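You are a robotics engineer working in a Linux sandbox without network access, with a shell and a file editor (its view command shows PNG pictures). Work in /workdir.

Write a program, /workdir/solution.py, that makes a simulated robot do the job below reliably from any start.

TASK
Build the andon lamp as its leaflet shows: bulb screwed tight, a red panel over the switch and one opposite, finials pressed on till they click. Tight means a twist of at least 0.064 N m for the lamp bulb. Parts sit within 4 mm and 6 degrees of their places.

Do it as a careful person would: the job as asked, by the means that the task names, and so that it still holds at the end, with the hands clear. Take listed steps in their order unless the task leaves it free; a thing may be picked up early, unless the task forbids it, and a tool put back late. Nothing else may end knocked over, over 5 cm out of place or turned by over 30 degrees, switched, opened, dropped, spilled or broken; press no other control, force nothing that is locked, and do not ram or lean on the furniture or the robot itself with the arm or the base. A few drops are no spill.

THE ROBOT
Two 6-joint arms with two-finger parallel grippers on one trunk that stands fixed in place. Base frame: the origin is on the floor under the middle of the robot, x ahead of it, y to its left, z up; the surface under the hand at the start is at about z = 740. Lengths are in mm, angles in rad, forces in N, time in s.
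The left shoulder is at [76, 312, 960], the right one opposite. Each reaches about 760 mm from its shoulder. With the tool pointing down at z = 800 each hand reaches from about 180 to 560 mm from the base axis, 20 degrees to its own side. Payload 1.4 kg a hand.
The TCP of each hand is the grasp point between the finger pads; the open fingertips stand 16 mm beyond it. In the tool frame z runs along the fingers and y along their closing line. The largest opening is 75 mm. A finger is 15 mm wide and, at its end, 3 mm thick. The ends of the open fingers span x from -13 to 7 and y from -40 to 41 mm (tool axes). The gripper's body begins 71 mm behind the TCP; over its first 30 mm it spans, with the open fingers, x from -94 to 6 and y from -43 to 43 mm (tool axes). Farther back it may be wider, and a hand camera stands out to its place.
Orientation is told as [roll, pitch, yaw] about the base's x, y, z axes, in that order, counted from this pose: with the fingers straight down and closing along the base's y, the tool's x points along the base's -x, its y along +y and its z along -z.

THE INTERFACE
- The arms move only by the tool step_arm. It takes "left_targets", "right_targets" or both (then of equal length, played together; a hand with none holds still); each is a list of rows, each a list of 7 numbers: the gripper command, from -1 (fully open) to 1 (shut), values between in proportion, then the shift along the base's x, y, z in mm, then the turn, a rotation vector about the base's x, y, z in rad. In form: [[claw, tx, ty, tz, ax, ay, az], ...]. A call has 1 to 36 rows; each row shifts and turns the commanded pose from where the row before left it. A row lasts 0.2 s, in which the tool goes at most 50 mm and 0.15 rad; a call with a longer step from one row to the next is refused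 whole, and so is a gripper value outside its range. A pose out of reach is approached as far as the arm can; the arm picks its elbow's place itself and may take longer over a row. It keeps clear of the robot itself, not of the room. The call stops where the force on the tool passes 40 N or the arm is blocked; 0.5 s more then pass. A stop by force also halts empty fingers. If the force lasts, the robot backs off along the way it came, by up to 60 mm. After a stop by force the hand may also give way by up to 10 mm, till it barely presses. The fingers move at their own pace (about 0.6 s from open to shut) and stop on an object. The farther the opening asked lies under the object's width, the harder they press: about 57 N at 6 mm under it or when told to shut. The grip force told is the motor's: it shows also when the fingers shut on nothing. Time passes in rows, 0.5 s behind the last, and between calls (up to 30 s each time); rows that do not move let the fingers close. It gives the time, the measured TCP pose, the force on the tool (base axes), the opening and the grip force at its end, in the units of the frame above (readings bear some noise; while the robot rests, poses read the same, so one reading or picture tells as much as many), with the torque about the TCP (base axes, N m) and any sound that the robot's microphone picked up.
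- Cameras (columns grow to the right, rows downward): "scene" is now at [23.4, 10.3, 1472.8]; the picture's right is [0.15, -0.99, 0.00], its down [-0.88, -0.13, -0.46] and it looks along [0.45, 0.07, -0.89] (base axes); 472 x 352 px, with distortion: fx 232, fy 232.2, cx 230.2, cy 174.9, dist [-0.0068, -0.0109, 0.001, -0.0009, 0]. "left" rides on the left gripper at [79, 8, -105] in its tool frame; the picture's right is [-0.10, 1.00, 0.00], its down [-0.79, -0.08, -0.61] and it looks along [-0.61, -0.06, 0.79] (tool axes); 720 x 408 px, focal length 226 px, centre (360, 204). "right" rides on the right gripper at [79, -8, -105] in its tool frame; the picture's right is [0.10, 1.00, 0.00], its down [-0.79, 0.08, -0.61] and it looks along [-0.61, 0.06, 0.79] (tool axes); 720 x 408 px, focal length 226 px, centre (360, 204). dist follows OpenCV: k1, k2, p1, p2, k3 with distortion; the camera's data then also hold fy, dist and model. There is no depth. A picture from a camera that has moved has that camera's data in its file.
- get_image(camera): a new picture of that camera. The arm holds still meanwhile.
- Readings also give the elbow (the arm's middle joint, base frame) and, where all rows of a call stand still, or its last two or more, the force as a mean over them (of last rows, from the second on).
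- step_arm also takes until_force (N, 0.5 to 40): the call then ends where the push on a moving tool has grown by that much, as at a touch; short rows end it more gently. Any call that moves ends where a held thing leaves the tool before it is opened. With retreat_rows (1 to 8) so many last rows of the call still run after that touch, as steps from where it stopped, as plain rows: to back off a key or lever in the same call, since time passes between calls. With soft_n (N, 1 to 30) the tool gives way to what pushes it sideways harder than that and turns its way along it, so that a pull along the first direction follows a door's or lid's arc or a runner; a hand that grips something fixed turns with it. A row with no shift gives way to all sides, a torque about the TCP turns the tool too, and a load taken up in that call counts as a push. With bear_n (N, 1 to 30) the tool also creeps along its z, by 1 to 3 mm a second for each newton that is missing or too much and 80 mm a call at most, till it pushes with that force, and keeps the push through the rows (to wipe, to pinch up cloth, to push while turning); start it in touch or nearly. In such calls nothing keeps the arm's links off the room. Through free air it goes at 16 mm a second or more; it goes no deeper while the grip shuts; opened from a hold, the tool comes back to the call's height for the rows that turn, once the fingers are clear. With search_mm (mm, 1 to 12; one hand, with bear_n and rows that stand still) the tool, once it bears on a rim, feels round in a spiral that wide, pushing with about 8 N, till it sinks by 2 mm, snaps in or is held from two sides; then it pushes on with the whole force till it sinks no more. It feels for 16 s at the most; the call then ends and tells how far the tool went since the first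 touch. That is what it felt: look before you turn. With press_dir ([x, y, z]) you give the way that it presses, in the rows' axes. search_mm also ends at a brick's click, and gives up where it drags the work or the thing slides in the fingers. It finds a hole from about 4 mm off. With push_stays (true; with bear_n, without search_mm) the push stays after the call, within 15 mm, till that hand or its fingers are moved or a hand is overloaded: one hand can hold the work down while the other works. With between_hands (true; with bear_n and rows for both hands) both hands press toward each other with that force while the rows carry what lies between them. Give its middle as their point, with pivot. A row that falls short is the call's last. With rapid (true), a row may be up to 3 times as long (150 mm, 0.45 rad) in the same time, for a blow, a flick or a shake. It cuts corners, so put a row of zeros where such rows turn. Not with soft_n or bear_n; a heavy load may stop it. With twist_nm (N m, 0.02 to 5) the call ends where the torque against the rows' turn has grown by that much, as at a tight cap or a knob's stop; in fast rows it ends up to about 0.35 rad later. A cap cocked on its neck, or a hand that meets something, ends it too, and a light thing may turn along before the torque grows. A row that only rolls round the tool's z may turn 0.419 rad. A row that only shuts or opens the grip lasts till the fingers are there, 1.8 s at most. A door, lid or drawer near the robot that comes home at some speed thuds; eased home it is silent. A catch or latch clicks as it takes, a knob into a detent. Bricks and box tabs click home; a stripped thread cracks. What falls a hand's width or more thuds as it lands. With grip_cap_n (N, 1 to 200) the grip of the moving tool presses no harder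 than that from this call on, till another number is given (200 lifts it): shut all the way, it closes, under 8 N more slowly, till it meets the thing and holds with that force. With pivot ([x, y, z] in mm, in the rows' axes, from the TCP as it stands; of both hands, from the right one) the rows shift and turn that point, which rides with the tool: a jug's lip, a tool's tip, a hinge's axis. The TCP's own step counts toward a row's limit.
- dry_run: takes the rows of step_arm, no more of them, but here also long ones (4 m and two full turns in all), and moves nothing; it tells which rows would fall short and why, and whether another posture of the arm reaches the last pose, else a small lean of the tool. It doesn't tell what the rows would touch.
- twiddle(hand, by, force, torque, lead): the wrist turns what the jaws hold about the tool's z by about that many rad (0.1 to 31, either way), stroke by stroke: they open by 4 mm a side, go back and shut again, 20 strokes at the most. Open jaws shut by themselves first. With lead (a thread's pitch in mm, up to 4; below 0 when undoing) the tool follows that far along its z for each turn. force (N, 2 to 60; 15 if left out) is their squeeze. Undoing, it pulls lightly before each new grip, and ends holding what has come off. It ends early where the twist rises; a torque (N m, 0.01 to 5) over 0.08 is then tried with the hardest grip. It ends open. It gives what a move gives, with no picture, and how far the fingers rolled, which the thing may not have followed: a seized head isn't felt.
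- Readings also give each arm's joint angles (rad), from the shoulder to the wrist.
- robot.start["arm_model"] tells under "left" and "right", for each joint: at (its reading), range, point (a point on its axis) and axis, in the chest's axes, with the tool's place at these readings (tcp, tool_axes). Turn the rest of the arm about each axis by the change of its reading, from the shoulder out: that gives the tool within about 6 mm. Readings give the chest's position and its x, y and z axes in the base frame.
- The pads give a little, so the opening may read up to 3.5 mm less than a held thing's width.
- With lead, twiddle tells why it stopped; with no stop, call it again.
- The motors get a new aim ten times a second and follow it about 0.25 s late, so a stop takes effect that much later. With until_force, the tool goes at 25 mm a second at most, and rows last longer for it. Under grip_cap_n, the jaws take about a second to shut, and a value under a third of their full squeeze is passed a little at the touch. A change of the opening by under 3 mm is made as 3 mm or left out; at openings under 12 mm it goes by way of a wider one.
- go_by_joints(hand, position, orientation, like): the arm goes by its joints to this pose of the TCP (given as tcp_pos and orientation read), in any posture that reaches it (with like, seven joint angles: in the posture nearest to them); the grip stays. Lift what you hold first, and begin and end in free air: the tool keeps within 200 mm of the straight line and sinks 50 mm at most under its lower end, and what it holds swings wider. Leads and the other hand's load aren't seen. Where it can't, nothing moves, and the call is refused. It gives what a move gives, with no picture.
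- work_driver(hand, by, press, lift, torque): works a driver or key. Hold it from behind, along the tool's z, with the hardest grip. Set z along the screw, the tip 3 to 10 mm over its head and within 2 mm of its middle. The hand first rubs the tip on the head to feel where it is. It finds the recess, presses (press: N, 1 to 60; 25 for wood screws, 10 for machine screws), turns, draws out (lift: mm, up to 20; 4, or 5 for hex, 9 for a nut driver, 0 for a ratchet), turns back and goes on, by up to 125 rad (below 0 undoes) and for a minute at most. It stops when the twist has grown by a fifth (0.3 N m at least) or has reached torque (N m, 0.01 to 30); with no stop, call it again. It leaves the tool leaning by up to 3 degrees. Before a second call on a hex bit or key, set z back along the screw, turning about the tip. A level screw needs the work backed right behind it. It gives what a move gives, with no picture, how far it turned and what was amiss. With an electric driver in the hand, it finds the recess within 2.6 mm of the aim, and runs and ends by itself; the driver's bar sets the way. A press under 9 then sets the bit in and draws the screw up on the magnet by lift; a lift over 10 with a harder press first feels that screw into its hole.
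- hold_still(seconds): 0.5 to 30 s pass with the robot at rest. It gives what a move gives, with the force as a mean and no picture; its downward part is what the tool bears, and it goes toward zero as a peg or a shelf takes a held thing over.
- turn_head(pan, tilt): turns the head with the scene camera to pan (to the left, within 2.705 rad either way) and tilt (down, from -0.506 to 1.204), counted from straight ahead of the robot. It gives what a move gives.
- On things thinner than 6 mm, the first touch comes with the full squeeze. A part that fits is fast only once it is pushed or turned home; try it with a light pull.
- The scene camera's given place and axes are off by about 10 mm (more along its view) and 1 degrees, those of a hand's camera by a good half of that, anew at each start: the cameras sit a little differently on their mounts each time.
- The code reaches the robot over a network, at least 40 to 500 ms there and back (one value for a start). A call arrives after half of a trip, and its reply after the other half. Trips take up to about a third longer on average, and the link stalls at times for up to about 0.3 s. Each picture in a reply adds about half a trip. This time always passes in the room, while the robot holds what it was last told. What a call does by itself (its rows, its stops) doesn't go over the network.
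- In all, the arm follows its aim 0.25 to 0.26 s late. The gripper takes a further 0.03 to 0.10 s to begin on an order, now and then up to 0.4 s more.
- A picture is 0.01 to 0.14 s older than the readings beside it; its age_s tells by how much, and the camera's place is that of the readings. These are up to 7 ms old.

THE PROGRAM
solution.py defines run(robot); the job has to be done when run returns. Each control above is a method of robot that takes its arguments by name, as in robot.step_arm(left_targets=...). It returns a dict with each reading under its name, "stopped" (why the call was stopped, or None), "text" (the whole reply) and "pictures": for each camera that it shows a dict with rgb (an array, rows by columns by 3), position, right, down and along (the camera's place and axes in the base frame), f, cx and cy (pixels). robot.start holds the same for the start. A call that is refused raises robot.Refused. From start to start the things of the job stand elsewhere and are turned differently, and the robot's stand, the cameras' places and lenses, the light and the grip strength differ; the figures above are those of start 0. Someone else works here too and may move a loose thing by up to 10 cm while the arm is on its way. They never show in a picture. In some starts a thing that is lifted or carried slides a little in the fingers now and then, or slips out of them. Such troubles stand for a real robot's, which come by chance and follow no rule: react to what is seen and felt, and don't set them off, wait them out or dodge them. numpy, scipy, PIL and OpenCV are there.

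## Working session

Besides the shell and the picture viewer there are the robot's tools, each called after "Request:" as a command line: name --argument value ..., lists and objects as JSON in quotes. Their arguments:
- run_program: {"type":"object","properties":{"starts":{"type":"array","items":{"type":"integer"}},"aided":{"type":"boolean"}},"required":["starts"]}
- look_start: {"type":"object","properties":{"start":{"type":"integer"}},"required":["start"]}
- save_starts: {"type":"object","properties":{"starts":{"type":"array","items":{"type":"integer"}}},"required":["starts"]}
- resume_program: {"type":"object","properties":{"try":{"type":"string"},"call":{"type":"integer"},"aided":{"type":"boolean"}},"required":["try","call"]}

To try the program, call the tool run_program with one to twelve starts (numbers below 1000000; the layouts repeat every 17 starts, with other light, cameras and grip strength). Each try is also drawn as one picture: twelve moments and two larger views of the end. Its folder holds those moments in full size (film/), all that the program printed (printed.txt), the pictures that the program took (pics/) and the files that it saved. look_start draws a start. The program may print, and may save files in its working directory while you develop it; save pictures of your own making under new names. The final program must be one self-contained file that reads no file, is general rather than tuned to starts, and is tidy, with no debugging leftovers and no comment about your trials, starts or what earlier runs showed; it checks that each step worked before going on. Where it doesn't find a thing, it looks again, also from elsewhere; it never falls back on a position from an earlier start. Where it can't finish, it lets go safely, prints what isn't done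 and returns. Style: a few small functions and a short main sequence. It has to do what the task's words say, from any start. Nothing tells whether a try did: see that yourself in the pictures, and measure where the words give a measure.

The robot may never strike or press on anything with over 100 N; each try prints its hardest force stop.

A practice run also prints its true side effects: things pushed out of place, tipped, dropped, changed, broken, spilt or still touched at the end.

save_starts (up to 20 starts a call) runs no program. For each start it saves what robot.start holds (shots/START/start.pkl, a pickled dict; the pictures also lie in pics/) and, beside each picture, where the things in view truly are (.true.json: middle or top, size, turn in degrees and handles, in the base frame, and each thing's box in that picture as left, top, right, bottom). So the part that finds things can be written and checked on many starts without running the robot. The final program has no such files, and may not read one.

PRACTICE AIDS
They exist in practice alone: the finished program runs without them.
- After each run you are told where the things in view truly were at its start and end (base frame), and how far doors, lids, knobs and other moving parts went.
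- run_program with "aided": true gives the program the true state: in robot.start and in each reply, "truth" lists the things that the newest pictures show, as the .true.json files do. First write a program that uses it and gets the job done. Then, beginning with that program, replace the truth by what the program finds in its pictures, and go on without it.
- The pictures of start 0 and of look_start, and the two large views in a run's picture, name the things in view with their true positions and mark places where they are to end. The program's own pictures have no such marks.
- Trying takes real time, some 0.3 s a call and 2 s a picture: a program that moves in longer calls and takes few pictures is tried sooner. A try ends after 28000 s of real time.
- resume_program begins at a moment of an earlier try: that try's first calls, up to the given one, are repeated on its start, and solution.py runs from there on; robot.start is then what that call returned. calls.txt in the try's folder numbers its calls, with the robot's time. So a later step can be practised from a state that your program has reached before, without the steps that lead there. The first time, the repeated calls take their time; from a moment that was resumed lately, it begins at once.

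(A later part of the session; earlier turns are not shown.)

```bash
cd /workdir && cat src/h_find.py src/j_plan.py src/k_seats.py src/l_survey.py
```

```text
# ---------------------------------------------------------------- looking round

def ground(points):
    """Height of the board or the table under points."""
    x, y = points[..., 0], points[..., 1]
    return np.where((x > FELT[0][0] - 3) & (x < FELT[0][1] + 3) & (abs(y) < FELT[1][1] + 3), 0.0, TABLE_TOP)


def floor_grid(step, height):
    """Points this high over all places where a part may lie."""
    points = np.mgrid[-270:235:step, -540:600:step, 0:1].reshape(3, -1).T.astype(float)
    points[:, 2] = ground(points) + height
    return points


def sharpness(view, camera, points, bodies):
    """Pixels per mm with which a camera would show the points; zero where they are hidden."""
    seen = apply(inv(camera), points)
    uv = view.project(seen)
    shown = view.holds(uv, 10) & (seen[:, 2] > 30)
    shown[shown] = view.cast(bodies, uv[shown])[0] > seen[shown, 2] - 2
    return shown * view.f / np.maximum(seen[:, 2], 30)


def best_viewpoint(bench, arm, points, wish, distance, lowest=70):
    """Joint angles from which the hand camera shows most of the points that are wished for."""
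    lens = View(bench.robot.start["pictures"][arm.name])
    hand = [(shape, inv(arm.mount) @ T) for shape, T in arm.hand()]
    best = 0, None
    for q in viewpoints(bench, arm, points[wish > 0.3 * wish.max()], distance, lowest)[:40]:
        camera = arm.frames(q)[2] @ arm.mount
        bodies = [(shape, inv(camera) @ T) for shape, T in bench.bodies()] + hand
        worth = (wish * sharpness(lens, camera, points, bodies).clip(0, 1.2)).sum()
        worth /= 1 + 0.15 * abs(q - arm.q).max()
        if worth > best[0]:
            best = worth, q
    return best[1]


def get_bearings(bench):
    """Parks the arms, calibrates the hand cameras and finds the board."""
    for arm in bench.arms:
        views, widths = [View(bench.robot.start["pictures"][arm.name])], [arm.width]
        arm.claw = 0.6
        arm.move([PARKED])
        calibrate_mount(arm, views + [arm.picture()], widths + [arm.width])
    for pan, tilt in ((None, None), (0.1, 1.0), (-0.2, 0.9), (0.4, 0.9)):
        if pan is not None:
            bench.robot.turn_head(pan=pan, tilt=tilt)
        view = bench.head_view()
        if bench.find_board(view):
            bench.find_leaflet(view)
            return view
    raise Setback("the board with the lamp base is not in sight")


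# ---------------------------------------------------------------- choosing grasps

def round_pinches(height, width):
    return [((0, 0, height), np.cos(a) * X + np.sin(a) * Y, width, 0) for a in np.arange(12) * np.pi / 12]


PANEL_PINCHES = [((x, 0, z), Y, 4, abs(x) / 30 + (53 - z) / 30) for x in (-32, -16, 0, 16, 32) for z in (53, 38)]
# For each kind of part: its pinches (middle, closing line, width, price), how far past the middle
# the fingertips may reach, and how many turns about its z axis leave it the same.
HOLDS = {
    "battery": ([((0, 0, 5), Y, 30, 0), ((0, 0, 5), X, 46, 2), ((0, 0, 0), Z, 17, 3), ((0, 0, 0), Y, 30, 1)], (3.5,), 2),
    "holder": (round_pinches(6, 26.5), (8,), 4),
    "bulb": (round_pinches(10.5, 32), (8, 12), 24),
    "post": ([((0, 0, z), axis, 18.5, 0.3 + z / 100) for z in (-30, -5, 20, 40) for axis in (X, Y)], (12, 4), 4),
    "red panel": (PANEL_PINCHES, (8,), 2),
    "cream panel": (PANEL_PINCHES, (8,), 2),
    "plain rail": ([((x, 0, 0.5), Y, 18.2, abs(x) / 30) for x in (-35, -18, 0, 18, 35)]
                   + [((x, 0, 0), Z, 11, 0.5) for x in (-30, 0, 30, -68, 68)], (3.5, 2), 2),
    "lipped rail": ([((x, 0, 5), Y, 18.2, abs(x) / 30) for x in (-35, -18, 0, 18, 35)]
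                    + [((x, 0, 0), Z, 22, 0.5) for x in (-25, 0, 25)]
                    + [((x, 0, 5.5), Z, 11, 1.0) for x in (-68, 68)], (4, 7), 2),
    "finial": (round_pinches(-2, 15.6), (2, 4), 24),
    "base": ([((x, 47.2 * s, 30), Y, 48, 0) for x in (-4, -2, 0, 2, 4) for s in (1, -1)], (8,), 1),
}
# The ways of lying, as in LOOKS, in which a part may be put down, and how far it may lean when it is let go.
PUT_DOWN = {"battery": [(0, 0)], "holder": [(0, 0), (1, 0)], "bulb": [(0, 0)], "post": [(0, 0)], "finial": [(0, 0)],
            "plain rail": [(0, 0), (0, 0.75)], "lipped rail": [(0, 0), (0, 0.4)]}
# A grasp: the tool's pose in the part's frame, the width held, a price, the length of the approach and the middle
# between the pads; for a grasp askew also the pose and the width once the part has turned flat between the pads.
GRASP = np.dtype([("tool", float, (4, 4)), ("width", float), ("price", float), ("approach", float),
                  ("middle", float, 3), ("snug", float, (4, 4)), ("narrow", float)])
SPARE, LIFT, HOVER = 13.0, 30.0, 12.0
LAMP_ZONE, PART_ZONE = Shape(box("room", (-95, 200), 230, 50)), Shape(box("room", 130, 130, 50))


def swept(x, z):
    """Whether points in the tool's frame lie where the fingers close."""
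    return (x < 8) & (x > -9 - 0.9 * (16 - z)) & (z < 17.5)


@functools.cache
def grasps(kind):
    """All ways to hold a kind of part squarely."""
    pinches, overlaps, turns = HOLDS[kind]
    rows = []
    for (middle, axis, width, price), sign, overlap in itertools.product(pinches, (1, -1), overlaps):
        for angle in np.linspace(0, 2 * np.pi, 36 if turns == 24 else 48, endpoint=False):
            z = pose(turn=angle * axis)[:3, :3] @ (Y if axis[2] else -Z)
            T = frame(np.cross(sign * axis, z), sign * axis, z, middle - (16 - overlap) * z)
            x, y, z = apply(inv(T), skin(SHAPES[kind], 3)).T
            bumps = swept(x, z) & (abs(y) > width / 2 + 1.5) & (abs(y) < width / 2 + 30)
            bumps |= (z < -58) & (x > -98) & (x < 12) | (z < -88) & (x < 108) & (x > 0)
            if not bumps.any():
                approach = np.clip(42 - z[(x < 8) & (x > -30)].min(), 40, 100)
                rows.append((T, width, price + 0.05 * (max(overlaps) - overlap), approach, middle, T, width))
    return np.array(rows, GRASP)


def grasps_askew(part):
    """Grasps turned about the vertical from the square ones; they serve to carry a part to a better place."""
    holds, up, found = grasps(part.kind), part.pose[2, :3], []
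    holds = holds[(abs(holds["tool"][:, :3, 1] @ up) < 0.3) & (holds["tool"][:, :3, 2] @ up < 0)]
    for angle in (-0.7, -0.45, -0.22, 0.22, 0.45, 0.7):
        turned, turn = holds.copy(), pose(turn=angle * up)
        turned["tool"] = turn @ holds["tool"]
        turned["tool"][:, :3, 3] += holds["middle"] - apply(turn, holds["middle"])
        x, y, z = apply_each(inv(turned["tool"])[:, None], skin(part.shape, 4)).T
        turned["width"] = np.maximum(2 * (abs(y) * swept(x, z)).max(0), holds["width"])
        turned["price"] += 2 + 5 * abs(angle)
        found.append(turned[turned["width"] < OPEN - SPARE])
    return np.concatenate(found)


def alike(kind, T):
    """All poses in which a part looks as it does at T."""
    return T @ spin(2, np.arange(HOLDS[kind][2]) * 2 * np.pi / HOLDS[kind][2])


def height_of_hand(arm, tools, widths):
    """How far the hand stays above the board or the table."""
    corners = [(finger.points[:12], s / 2) for finger, s in zip(arm.fingers, (1, -1))]
    corners += [(shape.points[::step] - 3 * Z, 0) for shape, step in ((arm.palm, 1), (MOTOR, 2), (BRACKET, 1))]
    points = np.concatenate([p + np.multiply.outer(widths * s, Y)[:, None] for p, s in corners], axis=1)
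    points = points @ tools[:, :3, :3].transpose(0, 2, 1) + tools[:, None, :3, 3]
    height = points[..., 2] - ground(points)
    return np.minimum(height[:, :24].min(1), height[:, 24:].min(1) - 6)


def stance_costs(arm, obstacles, poses, holds, rise, prices=0, limit=200):
    """Costs[pose, grasp] of holding a part at these poses with these grasps: infinite where the arm cannot
    reach or has no room to come and go, along its fingers when empty and straight up with the part."""
    tool = (poses[:, None] @ holds["tool"]).reshape(-1, 4, 4)
    prices = np.broadcast_to(prices + holds["price"], (len(poses), len(holds))).ravel()
    cost, holds = np.full(len(tool), np.inf), np.tile(holds, len(poses))
    rows = np.flatnonzero((tool[:, 2, 2] < 0.05) & np.isfinite(prices))
    rows = rows[arm.rough_reach(tool[rows]) > -0.12]
    rows = rows[np.argsort(prices[rows] + tool[rows, 2, 2] + RANDOM.uniform(0, 3, len(rows)))[:12 * limit]]
    above = height_of_hand(arm, tool[rows], holds["width"][rows] + SPARE)
    rows, above = rows[above > 0.5], above[above > 0.5]
    if len(rows):
        tool, back = tool[rows], -holds["approach"][rows]
        q, reach = arm.angles(np.stack([tool, tool @ slid(back / 2, Z), tool @ slid(back, Z),
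                                        raised(tool, rise / 2), raised(tool, rise)]))
        reach = np.where(np.ptp(q, axis=0).max(1) < 0.9, reach.min(0), -1)
        tilt = np.arccos(-tool[:, 2, 2].clip(-1, 1))
        rough = prices[rows] + 12 * (0.2 - reach).clip(0) + 1.2 * tilt ** 2 + 0.6 / above.clip(0.3, 6)
        keep = np.flatnonzero(reach > 0.03)
        keep = keep[np.argsort(rough[keep] + RANDOM.uniform(0, 2, len(keep)))]
        for batch in np.array_split(keep, len(keep) // limit + 1):
            if len(batch) and np.isfinite(cost).sum() < limit / 3:
                width = np.tile(holds["width"][rows[batch]] + SPARE, 5)
                room = arm_clearance(arm, q[:, batch].reshape(-1, 6), obstacles, width).reshape(5, -1).min(0)
                cost[rows[batch]] = np.where(room > 1, rough[batch] + 6 / room.clip(0.5, 12), np.inf)
    return cost.reshape(len(poses), -1)


class Move:
    """Take a part with this arm and grasp, and bring it to this pose: its seat, or a rest on the board."""

    def __init__(self, cost=np.inf, arm=None, hold=None, goal=None):
        self.cost, self.arm, self.hold, self.goal = cost, arm, hold, goal
        self.rest = self.ends = None


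def cheapest(moves):
    return min(moves, key=lambda move: move.cost, default=Move())


def first_holds(bench, part, at=None, obstacles=None, askew=False):
    """For each arm that can take a part, or that holds it: the grasps, priced for taking it."""
    for arm in bench.arms:
        if arm.held is part and at is None:
            hold = inv(part.pose), arm.width
            return [(arm, np.array([(*hold, 0, arm.approach, 0 * X, *hold)], GRASP))]
    found, obstacles = [], obstacles or bench.obstacles([part])
    for arm in bench.arms:
        holds, poses = grasps_askew(part) if askew else grasps(part.kind).copy(), (part.pose if at is None else at)[None]
        holds["price"] = stance_costs(arm, obstacles, poses, holds, LIFT, limit=400)[0]
        found += [(arm, holds[np.isfinite(holds["price"])])]
    return [(arm, holds) for arm, holds in found if len(holds)]


def pick_price(bench, part, obstacles):
    """The price of the cheapest grasp that gets a part away from where it lies."""
    for askew in (False, True):
        prices = [holds["price"].min() for _, holds in first_holds(bench, part, None, obstacles, askew)]
        if min(prices, default=np.inf) < 7:
            break
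    return min(prices, default=np.inf)


def best_move(bench, part, options, goals, rise, prices=0):
    """The cheapest way to bring a part to one of the goals with one of the arms and grasps on offer."""
    moves = []
    for arm, holds in options:
        cost = stance_costs(arm, bench.obstacles([part]), goals, holds, rise, np.reshape(prices, (-1, 1)))
        goal, k = np.unravel_index(cost.argmin(), cost.shape)
        moves.append(Move(cost[goal, k], arm, holds[k], goals[goal]))
    return cheapest(moves)


def free_spots(bench, part, rest, lean, count, shun):
    """Poses, drawn at random, in which a part could be put down on the board, clear of the lamp and the shunned."""
    lying = pose(turn=lean * X) @ LOOKS[part.kind][1][rest]
    lying = raised(lying, 4 * (lean > 0) - apply(lying, part.shape.points)[:, 2].min())
    poses = spin(2, RANDOM.uniform(0, 2 * np.pi, 600)) @ lying
    poses[:, :2, 3] = RANDOM.uniform([-170, -400], [90, 400], (600, 2))
    zones = [(LAMP_ZONE, bench.base.pose)] + [(PART_ZONE, pose(thing.pose[:3, 3])) for thing in shun]
    room = bench.obstacles([part], zones).clearance(part.shape, poses, 10, berth=20)
    on_board = ground(apply_each(poses[:, None], 1.1 * part.shape.points[::3])).min(1) == 0
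    return poses[np.argsort(-room - 100 * on_board)[:min(count, (on_board & (room > 0)).sum())]]


def detour(bench, part, options, seat, shun=()):
    """A move that puts a part down where the rest of its way to a seat is cheap."""
    moves = []
    for _, (rest, lean) in itertools.product(range(10), PUT_DOWN.get(part.kind, ()) if options else ()):
        spots = free_spots(bench, part, rest, lean, 4, shun)
        if len(spots):
            move = best_move(bench, part, options, np.concatenate([alike(part.kind, T) for T in spots]), LIFT, lean)
            if move.cost < np.inf:
                move.rest, move.ends = rest, level(part.kind, rest, move.goal)
                move.cost += min(seat.best_move(bench, part, first_holds(bench, part, move.ends)).cost, 99)
                moves.append(move)
            if sum(move.cost < 25 for move in moves) > 4:
                break
    return cheapest(moves)


def way_aside(bench, part, seat, shun=()):
    """The cheapest detour, with a grasp askew if the square ones are dear."""
    move = detour(bench, part, first_holds(bench, part), seat, shun)
    if move.cost > 13 and part.rest is not None and not any(arm.held for arm in bench.arms):
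        return cheapest([move, detour(bench, part, first_holds(bench, part, askew=True), seat, shun)])
    return move


def in_the_way(bench, part):
    """The things that are best moved before a part is taken."""
    near = [t for t in bench.things if t is not part and not t.seated and t.kind in PUT_DOWN]
    near = sorted(near, key=lambda thing: norm((thing.pose - part.pose)[:2, 3]))[:4]
    best = np.inf, ()
    for others in (c for count in range(5) for c in itertools.combinations(near, count)):
        if 8 * len(others) + 2 < best[0]:
            price = 8 * len(others) + pick_price(bench, part, bench.obstacles([part, *others]))
            best = min(best, (price, others), key=lambda pair: pair[0])
    return best[1]


# ---------------------------------------------------------------- the lamp as the leaflet shows it

POST_FOOT, POST_TOP = BASE_TOP - 19.6, BASE_TOP + 125.2


class Seat:
    """Where a part belongs on the base.

    The part begins to go in at the height entry above that place, and is let go at one of the drops.
    A part with no lead-in goes in corner first: slopes tell how it leans for that, along x and y.
    """

    def __init__(self, base, kind, place, entry, across=False, drops=(0,), posts=(), slopes=(0, 0)):
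        self.base, self.kind, self.entry, self.drops, self.posts = base, kind, entry, drops, posts
        self.local, self.slopes, self.part = pose(place, across * np.pi / 2 * Z), np.array([*slopes, 0]), None

    @property
    def pose(self):
        """The seat follows the base, and the posts that it rests on."""
        T = self.base.pose @ self.local
        if not self.posts or not all(seat.part for seat in self.posts):
            return T
        tops = np.array([apply(seat.part.pose, 70 * Z) for seat in self.posts])
        ought = np.array([apply(seat.pose, 70 * Z) for seat in self.posts])
        span, usual = tops[-1] - tops[0], ought[-1] - ought[0]
        return nudged(T, np.r_[(tops - ought).mean(0)[:2], 0, 0, 0, np.cross(usual, span)[2] / 110 ** 2])

    def aside(self):
        """A panel waits a little inward of its seat, clear of the pins."""
        return -14 * unit((self.pose - self.base.pose)[:3, 3] * [1, 1, 0]) * ("panel" in self.kind)

    def best_move(self, bench, part, options):
        return cheapest(best_move(bench, part, options, alike(self.kind, raised(self.pose, drop)),
                                  self.entry + HOVER - drop, 3 * rank) for rank, drop in enumerate(self.drops))


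def lamp_seats(base):
    """All seats in the order of the leaflet."""
    seat = functools.partial(Seat, base)
    posts = {(a, b): seat("post", (55 * a, 55 * b, POST_FOOT + 88), 19.6, slopes=(0.07, 0.07)) for a, b in CORNERS}
    seats = [seat("battery", (0, 0, POCKET_FLOOR + 8.1), 16.5, True, (7, 10), slopes=(0.045, 0.03)),
             seat("holder", (0, 0, RECESS_FLOOR + 15.5), 5.6, slopes=(0.028, 0.028)),
             seat("bulb", (0, 0, RECESS_FLOOR + 31 + 18), 13.3, slopes=(0.1, 0.1)), *posts.values()]

    def sides(kind, height, entry, across, drop):
        way = np.array([across, not across])
        return [seat(kind, (*(55 * s * way), height), entry, across, (0, drop),
                     [posts[(s, t) if across else (t, s)] for t in (1, -1)], 0.07 * ~way * ("panel" in kind))
                for s in (1, -1)]

    seats += sides("red panel", BASE_TOP + 62.5, 124.5, True, 20) + sides("cream panel", BASE_TOP + 62.5, 124.5, False, 20)
    seats += sides("plain rail", POST_TOP + 5.5, 31.5, False, 18) + sides("lipped rail", POST_TOP + 11, 20.5, True, 13)
    return seats + [seat("finial", (55 * a, 55 * b, POST_TOP + 22 + 9.1), 9.5, posts=[post])
                    for (a, b), post in posts.items()]


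# ---------------------------------------------------------------- searching the bench

KIT = {"battery": 1, "holder": 1, "bulb": 1, "plain rail": 2, "lipped rail": 2, "finial": 4,
       "post": 4, "red panel": 2, "cream panel": 2}


def missing(bench):
    return [kind for kind, count in KIT.items() for _ in range(count - sum(t.kind == kind for t in bench.things))]


def places_near(point, radius):
    places = floor_grid(4, 10)
    return places[norm(places[:, :2] - point[:2], axis=1) < radius]


def note_parts(bench, views, places, least):
    """Adds the missing parts that the pictures show clearly enough."""
    absent = set()
    for kind in missing(bench):
        part = None if kind in absent else detect(bench, kind, views, places)
        if part and part.merit > least:
            bench.things.append(part)
            print("  found", kind, part.pose[:3, 3].round(), part.rest, part.flat, round(part.merit, 2))  #dbg
        else:
            absent.add(kind)


def look_round(bench, views, centre, radius, shots, kind=None):
    """Takes pictures round a point from ever new places, till the missing parts, or one of a kind, are found."""
    points = floor_grid(30, 8)
    points = points[(bench.obstacles().gaps(points) > 5) & (norm(points[:, :2] - centre[:2], axis=1) < radius)]
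    wish, wanted = np.ones(len(points)), missing(bench).count(kind)
    for least, distance in ((0.33, (270, 380)), (0.3, (200, 300)), (0.25, (170, 270))):
        for arm in sorted(bench.arms, key=lambda arm: -abs(arm.q - PARKED).max()):
            for _ in range(shots):
                q = best_viewpoint(bench, arm, points, wish, distance)
                if q is not None:
                    bench.travel(arm, q, shake=False)
                    view = bench.look(arm)
                    views += [study(bench, view)] * view.placed
                    shown = sharpness(view, view.pose, points, view.sees(bench.bodies()) + view.others)
                    wish *= 1 - 0.7 * shown.clip(0, 1.2) * view.placed
        note_parts(bench, views, places_near(centre, radius), least)
        if not missing(bench) or missing(bench).count(kind) < wanted:
            return


def survey(bench):
    """Gets the bearings of both arms, and looks for all parts."""
    views = [study(bench, get_bearings(bench))]
    base = np.array([[x, y, BASE_TOP] for x, y in 70 * np.array(CORNERS)])
    for arm in bench.arms:
        for _ in range(4):
            bench.travel(arm, best_viewpoint(bench, arm, base + Z, np.ones(4), (330, 420), 215), shake=False)
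            view = bench.look(arm)
            if view.placed:
                views.append(study(bench, view))
                break
        else:
            raise Setback(f"the {arm.name} hand's camera does not find the board")
    look_round(bench, views, 0 * X, 700, 3)
```

```bash
cd /workdir && cat src/m_handle.py src/z_main.py; cat t26.py t27.py t16.py
```

```text
# ---------------------------------------------------------------- taking and setting down

JUST_TAKEN = np.array([0.8, 0.3, 0.8, 0.01, 0.012, 0.01])
SLIPPED = np.array([1.2, 0.5, 4, 0.03, 0.15, 0.03])
LET_GO = np.array([3, 3, 5, 0.12, 0.12, 0.05])
HOME = np.array([0.4, 0.4, 0.5, 0.005, 0.005, 0.01])
ROCKING = np.array([[0, 68, 0], [-68, 0, 0], 0 * Z, X, Y, 0 * Z]) * 0.008
WOBBLY = ROCKING @ ROCKING.T + np.diag(STANDING ** 2) / 2


def nearest_alike(kind, T, other):
    return min(alike(kind, T), key=lambda same: norm(gap(same, other)[3:]))


def forget(bench, part, why):
    bench.things.remove(part)
    bench.last_seen[part.kind] = part.pose[:3, 3]
    raise Setback(why)


def inspect(bench, arm, part):
    """Corrects the pose of a part by a close picture; a part that is not there is forgotten."""
    if part.rest is None:
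        part.cover = np.diag(np.square(STANDING if part.kind == "post" else IN_RACK))
        bench.look(arm, [part])
        print("  standing", round(part.share, 2), twist(part.pose))  #dbg
        return
    view = study(bench, bench.look(arm))
    bench.things.remove(part)
    found = detect(bench, part.kind, [view], places_near(part.pose[:3, 3], 35), part)
    bench.things.append(part)
    if not found:
        forget(bench, part, f"the {part.kind} is not where it was")
    print("  seen", round(view.quality, 2), round(found.share, 2), round(found.merit, 2), found.rest, found.flat, mm(gap(part.pose, nearest_alike(part.kind, found.pose, part.pose))))  #dbg
    part.pose, part.rest = nearest_alike(part.kind, found.pose, part.pose), found.rest


def take(bench, part, move):
    """Picks a part up with the grasp of a move."""
    arm, hold, planned = move.arm, move.hold, part.pose
    arm.claw = claw_for(hold["width"] + SPARE)
    back = slid(-hold["approach"], Z)
    bench.travel(arm, arm.reachable(part.pose @ hold["tool"] @ back))
    inspect(bench, arm, part)
    change = gap(planned, part.pose)
    if norm(change[:3]) > 8 or norm(change[3:]) > 0.2:
        raise Setback(f"the {part.kind} lies otherwise than it seemed")
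    tool = part.pose @ hold["tool"]
    if norm(gap(arm.tool, tool @ back)[:3]) > 2:
        arm.settle(tool @ back, tries=1)
    arm.settle(tool, tries=1)
    print("  at grasp", mm(gap(tool, arm.tool)), arm.force)  #dbg
    if 1.5 < norm(gap(tool, arm.tool)[:3]) < 6:
        arm.settle(tool, tries=1)
    before = arm.tool
    arm.set_fingers(0, grip_cap_n=15 if part.kind == "bulb" else 200)
    print("  shut", arm.width, hold["width"], arm.reply[arm.name + "_gripper_force"], mm(gap(tool, before)), arm.force)  #dbg
    if not hold["width"] - 3.8 < arm.width < hold["width"] + 2.5:
        let_go(arm, hold["width"], hold["approach"])
        raise Setback(f"the fingers missed the {part.kind}")
    offset = (inv(arm.tool) @ tool)[:3, 3] * [1, 0, 1]
    part.pose, part.landmark = pose(offset) @ inv(hold["tool"]), False
    arm.held, arm.taken, arm.approach, arm.grip = part, part.pose, hold["approach"], arm.width
    arm.glide(raised(arm.tool, LIFT + 8))


def let_go(arm, width, approach):
    """Takes the strain off the hand, opens it and draws it back."""
    arm.play([(arm.aim + arm.q) / 2, arm.q])
    arm.set_fingers(width + SPARE)
    if arm.held:
        arm.held.pose, arm.held = arm.tool @ arm.held.pose, None
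    arm.glide(arm.tool @ slid(-approach - 4, Z))


def check_grasp(bench, arm, view):
    """Finds where the held part sits in the fingers now."""
    part, tool = arm.held, arm.tool
    turn = block_diag(tool[:3, :3], tool[:3, :3])
    firm, slipped = (fitted(part.kind, tool @ arm.taken, turn @ np.diag(spread ** 2) @ turn.T, [view], bench.bodies(), blurs)
                     for spread, blurs in ((JUST_TAKEN, (1.2,)), (SLIPPED, (6, 4, 2.5, 1.5))))
    print("  grasp", round(firm.share, 2), round(slipped.share, 2), round(firm.length), mm(gap(arm.taken, inv(tool) @ firm.pose)), mm(gap(arm.taken, inv(tool) @ slipped.pose)))  #dbg
    part.pose = inv(tool) @ firm.pose
    if slipped.share > max(firm.share + 0.1, 0.4):
        part.pose = arm.taken = inv(tool) @ slipped.pose


def line_up(bench, arm, seat, goal):
    """Brings the held part just over its seat, by the pictures; gives the pose in which it is seated."""
    part, posts = arm.held, [post.part for post in seat.posts]
    height = seat.entry + HOVER
    target = nearest_alike(part.kind, seat.pose, goal)
    bench.travel(arm, arm.reachable(pose(seat.aside()) @ raised(target, height) @ inv(part.pose)))
    for count in range(4):
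        for post in posts:
            post.cover = WOBBLY
        view = bench.look(arm, posts)
        check_grasp(bench, arm, view)
        target = nearest_alike(part.kind, seat.pose, goal)
        miss = gap(arm.tool @ part.pose, raised(target, height))
        print("  over", round(view.quality, 2), mm(miss), "lamp", mm(twist(bench.base.pose))[[0, 1, 5]], "seat", (seat.pose - bench.base.pose @ seat.local)[:2, 3], [round(float(p.share), 2) for p in posts], true(part.kind, (arm.tool @ part.pose)[:3, 3]))  #dbg
        if norm(miss[:2]) < 6 and norm(miss[2:] * [1, 150, 150, 150]) < 8:
            return target
        arm.settle(raised(target, height) @ inv(part.pose), tries=1)
    raise Setback(f"the {part.kind} does not come into line with its seat")


def height_over(arm, target):
    return (arm.tool @ arm.held.pose - target)[2, 3]


def foot_of(part, T):
    return apply(T, part.shape.points[:, 2].min() * Z)


def enter(arm, seat, target):
    """Feels the held part into the mouth of its seat; tells whether it went in."""
    mouth, none = raised(target, seat.entry), np.zeros(3)
    tool, foot = mouth @ inv(arm.held.pose), foot_of(arm.held, mouth)
    leads = np.array([(a, b, 0) for a, b in CORNERS]) * (seat.slopes > 0)
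    axes = seat.base.pose[:3, :3].T
    leans = np.cross(Z, (leads * seat.slopes) @ axes)
    reach = arm.angles(np.array([pose(foot, lean) @ pose(-foot) @ tool for lean in leans]))[1]
    pick = (reach.clip(None, 0.08) + RANDOM.uniform(0, 0.04, 4)).argmax()
    lead, lean = leads[pick] @ axes, leans[pick]
    back = -lead * (3.8 if seat.kind == "post" else 2 if seat.posts else 2.6)
    arm.settle(pose(foot + back + 6 * Z, lean) @ pose(-foot) @ tool, 1.5)
    print("  near", mm(gap(pose(foot + back + 6 * Z, lean) @ pose(-foot) @ tool, arm.tool)), lead)  #dbg
    steps = [(0, back + 6 * Z, lean, none), (5, back - Z, lean, none)]
    if lead.any() and not seat.posts:
        steps += [(3, back - Z, lean, -3 * Z), (10, lead - Z, lean, lead - 3 * Z), (6, -2 * Z, none, 0.5 * lead - 3 * Z),
                  (8, -4 * Z, none, -3 * Z)]
    else:
        steps += [(4, -back - Z, lean, none), (5, -back - 7 * Z, 0.3 * lean, none), (6, -9 * Z, none, none)]
    arm.feel(tool, foot, steps)
    print("  in", mm(gap(mouth, arm.tool @ arm.held.pose)), arm.force, arm.torque * 100)  #dbg
    return height_over(arm, mouth) < -3.5 - 2 * bool(seat.posts)


def slide_down(arm, target, drop):
    """Wiggles the held part down its seat till it is this high above it, or sinks no more."""
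    tool, foot, none = target @ inv(arm.held.pose), foot_of(arm.held, target), np.zeros(3)
    sway = 1.5 * target[:3, 0] * ("panel" in arm.held.kind)
    push = 0.5
    while push < 6 and height_over(arm, target) > drop + 0.5:
        before = height_over(arm, target)
        heights = np.linspace(before, max(before - 15 if before < 55 else 45, drop - 2), 5)
        rows = 2 + int(before - heights[-1]) // 16
        sides = np.array([0, 1, -1, 1, -1]) * (before < 55)
        arm.feel(tool, foot, [(rows * (k > 0), h * Z, none, s * sway - push * Z) for k, (h, s) in enumerate(zip(heights, sides))]
                 + [(4, heights[-1] * Z, none, -push * Z)])
        print("  down", mm(gap(target, arm.tool @ arm.held.pose)), push, arm.force, arm.torque * 100, said(arm.reply))  #dbg
        push += 2 * (height_over(arm, target) > heights[-1] + 3) + 3 * (height_over(arm, target) > before - 1)


def back_out(arm, seat, target):
    """Lifts the held part straight out of its seat."""
    height, none = height_over(arm, target), np.zeros(3)
    top = max(height, seat.entry + HOVER)
    arm.play([arm.q])
    arm.feel(raised(arm.tool, -height), foot_of(arm.held, target),
             [(0, height * Z, none, none), (6 + int(top - height) // 5, top * Z, none, none)])


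def check_seat(bench, arm, seat, part):
    """Looks whether a part that was let go sits in its seat."""
    ought, left = nearest_alike(part.kind, seat.pose, part.pose), part.pose
    part.pose, part.rest = ought, None
    view = bench.look(arm)
    ought, bodies = nearest_alike(part.kind, seat.pose, part.pose), bench.bodies([part])
    home = fitted(part.kind, ought, HOME, [view], bodies, (1.2,))
    amiss = fitted(part.kind, left, LET_GO, [view], bodies, (5, 3, 2, 1.2))
    print("  check", round(view.quality, 2), round(home.share, 2), round(home.length), mm(gap(ought, home.pose)), round(amiss.share, 2), round(amiss.length), mm(gap(ought, amiss.pose)), true(part.kind, ought[:3, 3]))  #dbg
    part.pose, part.seated, part.landmark, seat.part = ought, True, part.kind == "post", part


def press_home(arm, target):
    tool, foot, none = target @ inv(arm.held.pose), foot_of(arm.held, target), np.zeros(3)
    for push in range(6, 42, 4):
        height = height_over(arm, target)
        arm.feel(tool, foot, [(0, height * Z, none, -(push - 4) * Z), (5, height * Z, none, -push * Z)])
        print("  press", push, mm(gap(target, arm.tool @ arm.held.pose)), arm.force, arm.width, said(arm.reply))  #dbg
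        if "click" in arm.reply["text"] or height_over(arm, target) < -3:
            return


def longest_stroke(bench, middle):
    """The arm that can turn farthest round the bulb, the pose at which it begins, and the angle."""
    angles, strokes = np.linspace(0, -4 * np.pi, 145), []
    for arm, tilt in itertools.product(bench.arms, np.linspace(-0.9, 0.9, 9)):
        tools = pose(middle) @ spin(2, angles) @ spin(1, tilt) @ TOOL_DOWN @ slid(-8, Z)
        q, reach = arm.angles(np.stack([tools, tools @ slid(-45, Z)]))
        room = arm_clearance(arm, q[0], bench.obstacles(t for t in bench.things if t.kind == "bulb"), 32 + SPARE)
        good = (reach[0] > 0.06) & (room > 4) & np.r_[True, abs(np.diff(q[0], axis=0)).max(1) < 0.3]
        for first in np.flatnonzero(good[:72] & (reach[1, :72] > 0.02)):
            count = np.r_[good[first:first + 28], False].argmin()
            worth = -angles[count - 1] - abs(tilt) + 2 * reach[0, first:first + count].min().clip(None, 0.2)
            strokes.append((worth, arm, tools[first], -angles[count - 1]))
    if not strokes:
        raise Setback("no hand can turn the bulb")
    return max(strokes, key=lambda stroke: stroke[0])[1:]


def turn_stroke(arm, tool, middle, angle, grip=8, **options):
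    """Turns the bulb by one stroke, pressing it down meanwhile; tells by how much it came to a stop, if it did."""
    rows, none, push = 4 + int(angle / 0.1), np.zeros(3), -6 * Z
    arm.set_fingers(0, grip_cap_n=grip)
    arm.feel(tool, middle, [(0, none, none, none), (4, none, none, push)])
    before = arm.torque[2]  #dbg
    try:
        arm.feel(tool, middle, [(0, none, none, push), (rows, none, -angle * Z, push)], **options)
        print("  turned", arm.reply[arm.name + "_gripper_force"], before, mm(gap(pose(middle, -angle * Z) @ pose(-middle) @ tool, arm.tool)), arm.width, arm.force, arm.torque * 100, said(arm.reply))  #dbg
        arm.feel(tool, middle, [(0, none, -angle * Z, push), (4, none, -angle * Z, -Z)])
    except Setback as why:
        print("  stop", why, before, mm(gap(tool, arm.tool)), arm.force, arm.torque * 100, said(arm.reply))  #dbg
    arm.set_fingers(32 + SPARE + 6)
    arm.move([arm.aim])
    turned = -gap(tool, arm.tool)[5]
    print("  open", mm(gap(tool, arm.tool)))  #dbg
    arm.feel(tool, middle, [(0, none, -turned * Z, none), (4 + int(turned / 0.13), none, none, none), (5, none, none, none)])


def screw_bulb(bench, bulb):
    middle = apply(bulb.pose, 7 * Z)
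    arm, tool, angle = longest_stroke(bench, middle)
    print("  stroke", arm.name, angle, tool[2, 2])  #dbg
    arm.claw = claw_for(32 + SPARE)
    bench.travel(arm, arm.reachable(tool @ slid(-45, Z)))
    bench.look(arm)
    arm.glide(tool, shake=True)
    for stroke in range(14):
        turn_stroke(arm, tool, middle, *((angle, 8) if stroke < 11 else (0.8, (8, 15, 25)[stroke - 11])), **dict(twist_nm=0.1) if stroke < 11 else {})
        bench.lamp_cover = bench.lamp_cover + np.diag(NUDGED ** 2)
        bench.look(arm)
        print("  bulb", mm(twist(bench.base.pose))[[0, 1, 5]], true("bulb", 0 * Z), true("holder", 0 * Z))  #dbg
        step = (bench.base.pose[:3, 3] - middle) * [1, 1, 0] - 0.4 * angle * Z * (stroke < 8)
        tool, middle = pose(step) @ tool, middle + step
    arm.glide(tool @ slid(-45, Z))
    raise SystemExit  #dbg


def put_in(bench, seat, move):
    """Sets the held part into its seat."""
    arm, part = move.arm, move.arm.held
    drop = (move.goal - seat.pose)[2, 3]
    target = line_up(bench, arm, seat, move.goal)
    bench.lamp_cover = bench.lamp_cover + np.diag(NUDGED ** 2)
    try:
        if enter(arm, seat, target) or seat.kind == "finial":
            press_home(arm, target) if seat.kind == "finial" else slide_down(arm, target, drop)
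        if height_over(arm, target) > min(drop + 8 * (drop > 0 or seat.kind == "bulb") + 2.5, seat.entry - 3):
            raise Setback(f"the {part.kind} does not go in")
    except Setback:
        back_out(arm, seat, target)
        raise
    let_go(arm, move.hold["width"], move.hold["approach"])
    check_seat(bench, arm, seat, part)


def put_down(bench, move):
    """Sets the held part down on the board."""
    arm, part = move.arm, move.arm.held
    bench.travel(arm, arm.reachable(raised(move.goal, LIFT) @ inv(part.pose)))
    check_grasp(bench, arm, bench.look(arm))
    arm.glide(raised(move.goal, -2) @ inv(part.pose), shake=True)
    let_go(arm, move.hold["width"], move.hold["approach"])
    part.pose, part.rest = move.goal, move.rest
    inspect(bench, arm, part)


def parts_for(bench, seat):
    """The parts that could go into a seat; where none is known, it is looked for."""
    for centre, radius, shots in ((bench.last_seen.get(seat.kind), 150, 1), (0 * X, 700, 3), (None, 0, 0)):
        parts = [t for t in bench.things if t.kind == seat.kind and not t.seated]
        if parts:
            return [arm.held for arm in bench.arms if arm.held] or parts
        if centre is not None:
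            look_round(bench, [], centre, radius, shots, seat.kind)
    raise Setback(f"no {seat.kind} is in sight")


def next_move(bench, seat):
    """The part to move next, and how: into its seat, or else to a place from where that can be done."""
    offers = [(part, first_holds(bench, part)) for part in parts_for(bench, seat)]
    for plan in (seat.best_move, functools.partial(detour, onward=seat.onward_cost)):
        part, move = min(((part, plan(bench, part, options)) for part, options in offers), key=lambda pair: pair[1].cost)
        if move.cost < np.inf:
            return part, move
    raise Setback(f"no grasp reaches the {seat.kind}")


def install(bench, seat):
    """Brings a part to its seat; tells whether that worked."""
    for _ in range(6):
        try:
            part, move = next_move(bench, seat)
            print(" ", move.arm.name, round(move.cost, 1), part.pose[:3, 3], "to", move.goal[:3, 3], np.degrees(np.arccos(-np.array([(T @ move.hold["tool"])[2, 2] for T in (part.pose, move.goal)]).clip(-1, 1))).round())  #dbg
            if not move.arm.held:
                take(bench, part, move)
            if move.rest is None:
                put_in(bench, seat, move)
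                return True
            put_down(bench, move)
        except Setback as why:
            print("  setback:", why)  #dbg
            recover(bench)
    return False


def recover(bench):
    """Notes what the hands have lost."""
    for arm in bench.arms:
        part = arm.held
        if part and arm.width < arm.grip - 2.5:
            arm.held = None
            bench.things.remove(part)
            bench.last_seen[part.kind] = (arm.tool @ part.pose)[:3, 3]


def run(robot):
    bench = Bench(robot)
    seats = lamp_seats(bench.base)
    bench, seats = resume(bench, seats, survey)  #dbg
    for seat in seats:
        if seat.part:  #dbg
            continue  #dbg
        checkpoint(bench, seats, seat)  #dbg
        if seat is seats[3] and seats[2].part:
            screw_bulb(bench, seats[2].part)
        if not install(bench, seat) and any(arm.held for arm in bench.arms):
            return
    for arm in bench.arms:
        bench.travel(arm, PARKED, shake=False)
"""planner-only run of the whole job"""
from t16 import *
def tl(T,h): return round(np.degrees(np.arccos(-(T@h['tool'])[2,2].clip(-1,1))))
def do(b,p,m,tag=''):
    global o
    if m.cost==np.inf: o+=f' {p.kind[:3].upper()}--{tag}'; return False
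    sk=round(norm(gap(m.hold['tool'],m.hold['snug'])[3:]),1)
    if m.cost>7 or m.rest is not None: o+=f" {p.kind[:3]}{tag}{'>' if m.rest is not None else ':'}{m.arm.name[0]}{m.cost:.0f}({tl(p.pose,m.hold)},{tl(m.goal,m.hold)}{' sk%.1f'%sk if sk else ''})"
    if m.rest is not None: p.pose=m.ends; p.rest=m.rest
    return True
for s in map(int,sys.argv[1:]):
    b=fake(s); o=''; t0=time.time(); seats=lamp_seats(b.base); seat_of=lambda t:next(s for s in seats if s.kind==t.kind and not s.part)
    if lay.base(s)[0]>460:
        goal=pose(-40*X)@b.base.pose
        for t in b.loose():
            if Obstacles([(b.base.shape,goal)]).clearance(t.shape,t.pose[None],5)[0]<12: do(b,t,way_aside(b,t,seat_of(t)),'^')
        m=best_move(b,b.base,first_holds(b,b.base),goal[None],0); do(b,b.base,m); b.base.pose=goal
    LAMP=Shape(box('dark',150,150,(0,200)))
    for t in b.loose():
        gone=[u for u in b.things if u.kind in HOLDS and (u.kind!='finial' or t.kind!='finial') and u.kind!='base']
        if t.kind in('finial','plain rail','lipped rail') and pick_price(b,t,b.obstacles([t,*gone],[(LAMP,b.base.pose)]))>10 and pick_price(b,t,b.obstacles([t,*gone]))<10:
            for u in in_the_way(b,t): do(b,u,way_aside(b,u,seat_of(u),[t]),'*')
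            do(b,t,way_aside(b,t,seat_of(t)),'!')
    for seat in seats:
        for k in range(4):
            parts=[t for t in b.things if t.kind==seat.kind and not t.seated]
            if not parts: break
            m,p=min([(seat.best_move(b,p,first_holds(b,p)),p) for p in parts],key=lambda a:a[0].cost)
            if m.cost>9: m,p=min([(m,p)]+[(way_aside(b,p,seat),p) for p in parts[:2] if p.kind in PUT_DOWN],key=lambda a:a[0].cost)
            if m.cost>20 and k<2:
                W=in_the_way(b,p)
                for u in W: do(b,u,way_aside(b,u,seat_of(u),[p]),'*')
                if W: continue
            if not do(b,p,m) or m.rest is None: break
        if parts: p.pose=seat.pose; p.seated=True; seat.part=p
    print(s,lay.base(s)[:2],'%.0fs'%(time.time()-t0),o,flush=True)
from t16 import *
print([j['range'] for j in pickle.load(open('shots/0/start.pkl','rb'))['arm_model']['left']['joints']] if 'joints' in pickle.load(open('shots/0/start.pkl','rb'))['arm_model']['left'] else pickle.load(open('shots/0/start.pkl','rb'))['arm_model']['left'])
def diag(b,arm,part,T,holds,rise):
    tool=T@holds['tool']; back=-holds['approach']
    q,reach=arm.angles(np.stack([tool,tool@slid(back/2,Z),tool@slid(back,Z),raised(tool,rise/2),raised(tool,rise)]))
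    ok=reach[0]>-.1; room=np.full((5,len(holds)),-99.)
    if ok.any(): room[:,ok]=arm_clearance(arm,q[:,ok].reshape(-1,6),b.obstacles([part]),np.tile(holds['width'][ok]+SPARE,5)).reshape(5,-1)
    return reach,room,tool
if __name__=='__main__':
  b=fake(10); b.base.pose=pose([-40,0,0]); seats=lamp_seats(b.base)
  for seat in seats[3:9]:
    p=[t for t in b.things if t.kind==seat.kind and not t.seated][0]; p.pose=seat.pose; p.seated=True; seat.part=p
  p=[t for t in b.things if t.kind=='cream panel'][1]; H=grasps(p.kind); a=b.arms[0]
  r1,m1,t1=diag(b,a,p,p.pose,H,LIFT)
  for seat in seats[9:11]:
    out=[]
    for G in alike(p.kind,seat.pose):
      r2,m2,t2=diag(b,a,p,G,H,136)
      out+=[(min(r1[:,i].min(),r2[:,i].min(),m1[:,i].min()/100,m2[:,i].min()/100),H['middle'][i],round(np.degrees(np.arccos(-t1[i,2,2].clip(-1,1)))),r1[:,i],m1[:,i].min().round(),r2[:,i],m2[:,i].round()) for i in range(len(H))]
    for o in sorted(out,key=lambda o:-o[0])[:5]: print(*o[1:])
    print()
from dat import *
def fake(s):
    st=pickle.load(open(f'shots/{s}/start.pkl','rb')); b=Bench(types.SimpleNamespace(start=st)); v=View(st['pictures']['scene']); O=pose(-lay.base(s))
    for a in b.arms: a.stand=O; a.q=a.aim=PARKED
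    if not b.find_board(v): v.pose=O@v.told
    for a in b.arms: a.stand=O
    b.find_leaflet(v)
    for t in [t for t in lay.things(s) if 'finial' not in t['name']]+pickle.load(open('/workdir/finials.pkl','rb'))[s]:
        k=NAMES[t['name']]
        if k=='post' or 'panel' in k: continue
        T=pose(np.array(t['centre'])-lay.base(s),np.radians(t['yaw'])*Z)
        if t['tilt']>60: T=T@pose(turn=np.radians(t['tilt'])*(X if 'rail' in k else Y))
        elif t['tilt']>25: T=T@pose(turn=-np.radians(t['tilt'])*X*np.sign(np.sin(np.radians(t['yaw'])))*-1)
        else: T=raised(T,max(0,-Obstacles([(SHAPES[k],np.eye(4)) for k in ("table","board")]).clearance(SHAPES[k],T[None],4)[0]))
        b.things.append(Thing(k,T)); b.things[-1].rest=0
    return b
if __name__=='__main__':
  for s in map(int,sys.argv[1:]):
    b=fake(s); o=''; t0=time.time()
    for seat in lamp_seats(b.base)[:-3]:
        parts=[t for t in b.things if t.kind==seat.kind and not t.seated]
        opts=[first_holds(b,p) for p in parts[:2]]
        pl,p=min([(seat.best_move(b,p,op),p) for p,op in zip(parts,opts)],key=lambda a:a[0].cost)
        if np.isfinite(pl.cost):
            g=pl.hold['tool']; tl=lambda T:round(np.degrees(np.arccos(-(T@g)[2,2].clip(-1,1))))
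            if pl.cost>8 or len(sys.argv)<3: o+=f' {p.kind[:3]}:{pl.arm.name[0]}{pl.cost:.0f}({tl(p.pose)},{tl(pl.goal)})'
        else: o+=f" {p.kind[:3].upper()}:--{''.join(a.name[0] for op in opts for a,_ in op)}"
        p.pose=seat.local; p.seated=True; seat.part=p
    print(s,lay.base(s)[:2],'%.0fs'%(time.time()-t0),o,flush=True)
```

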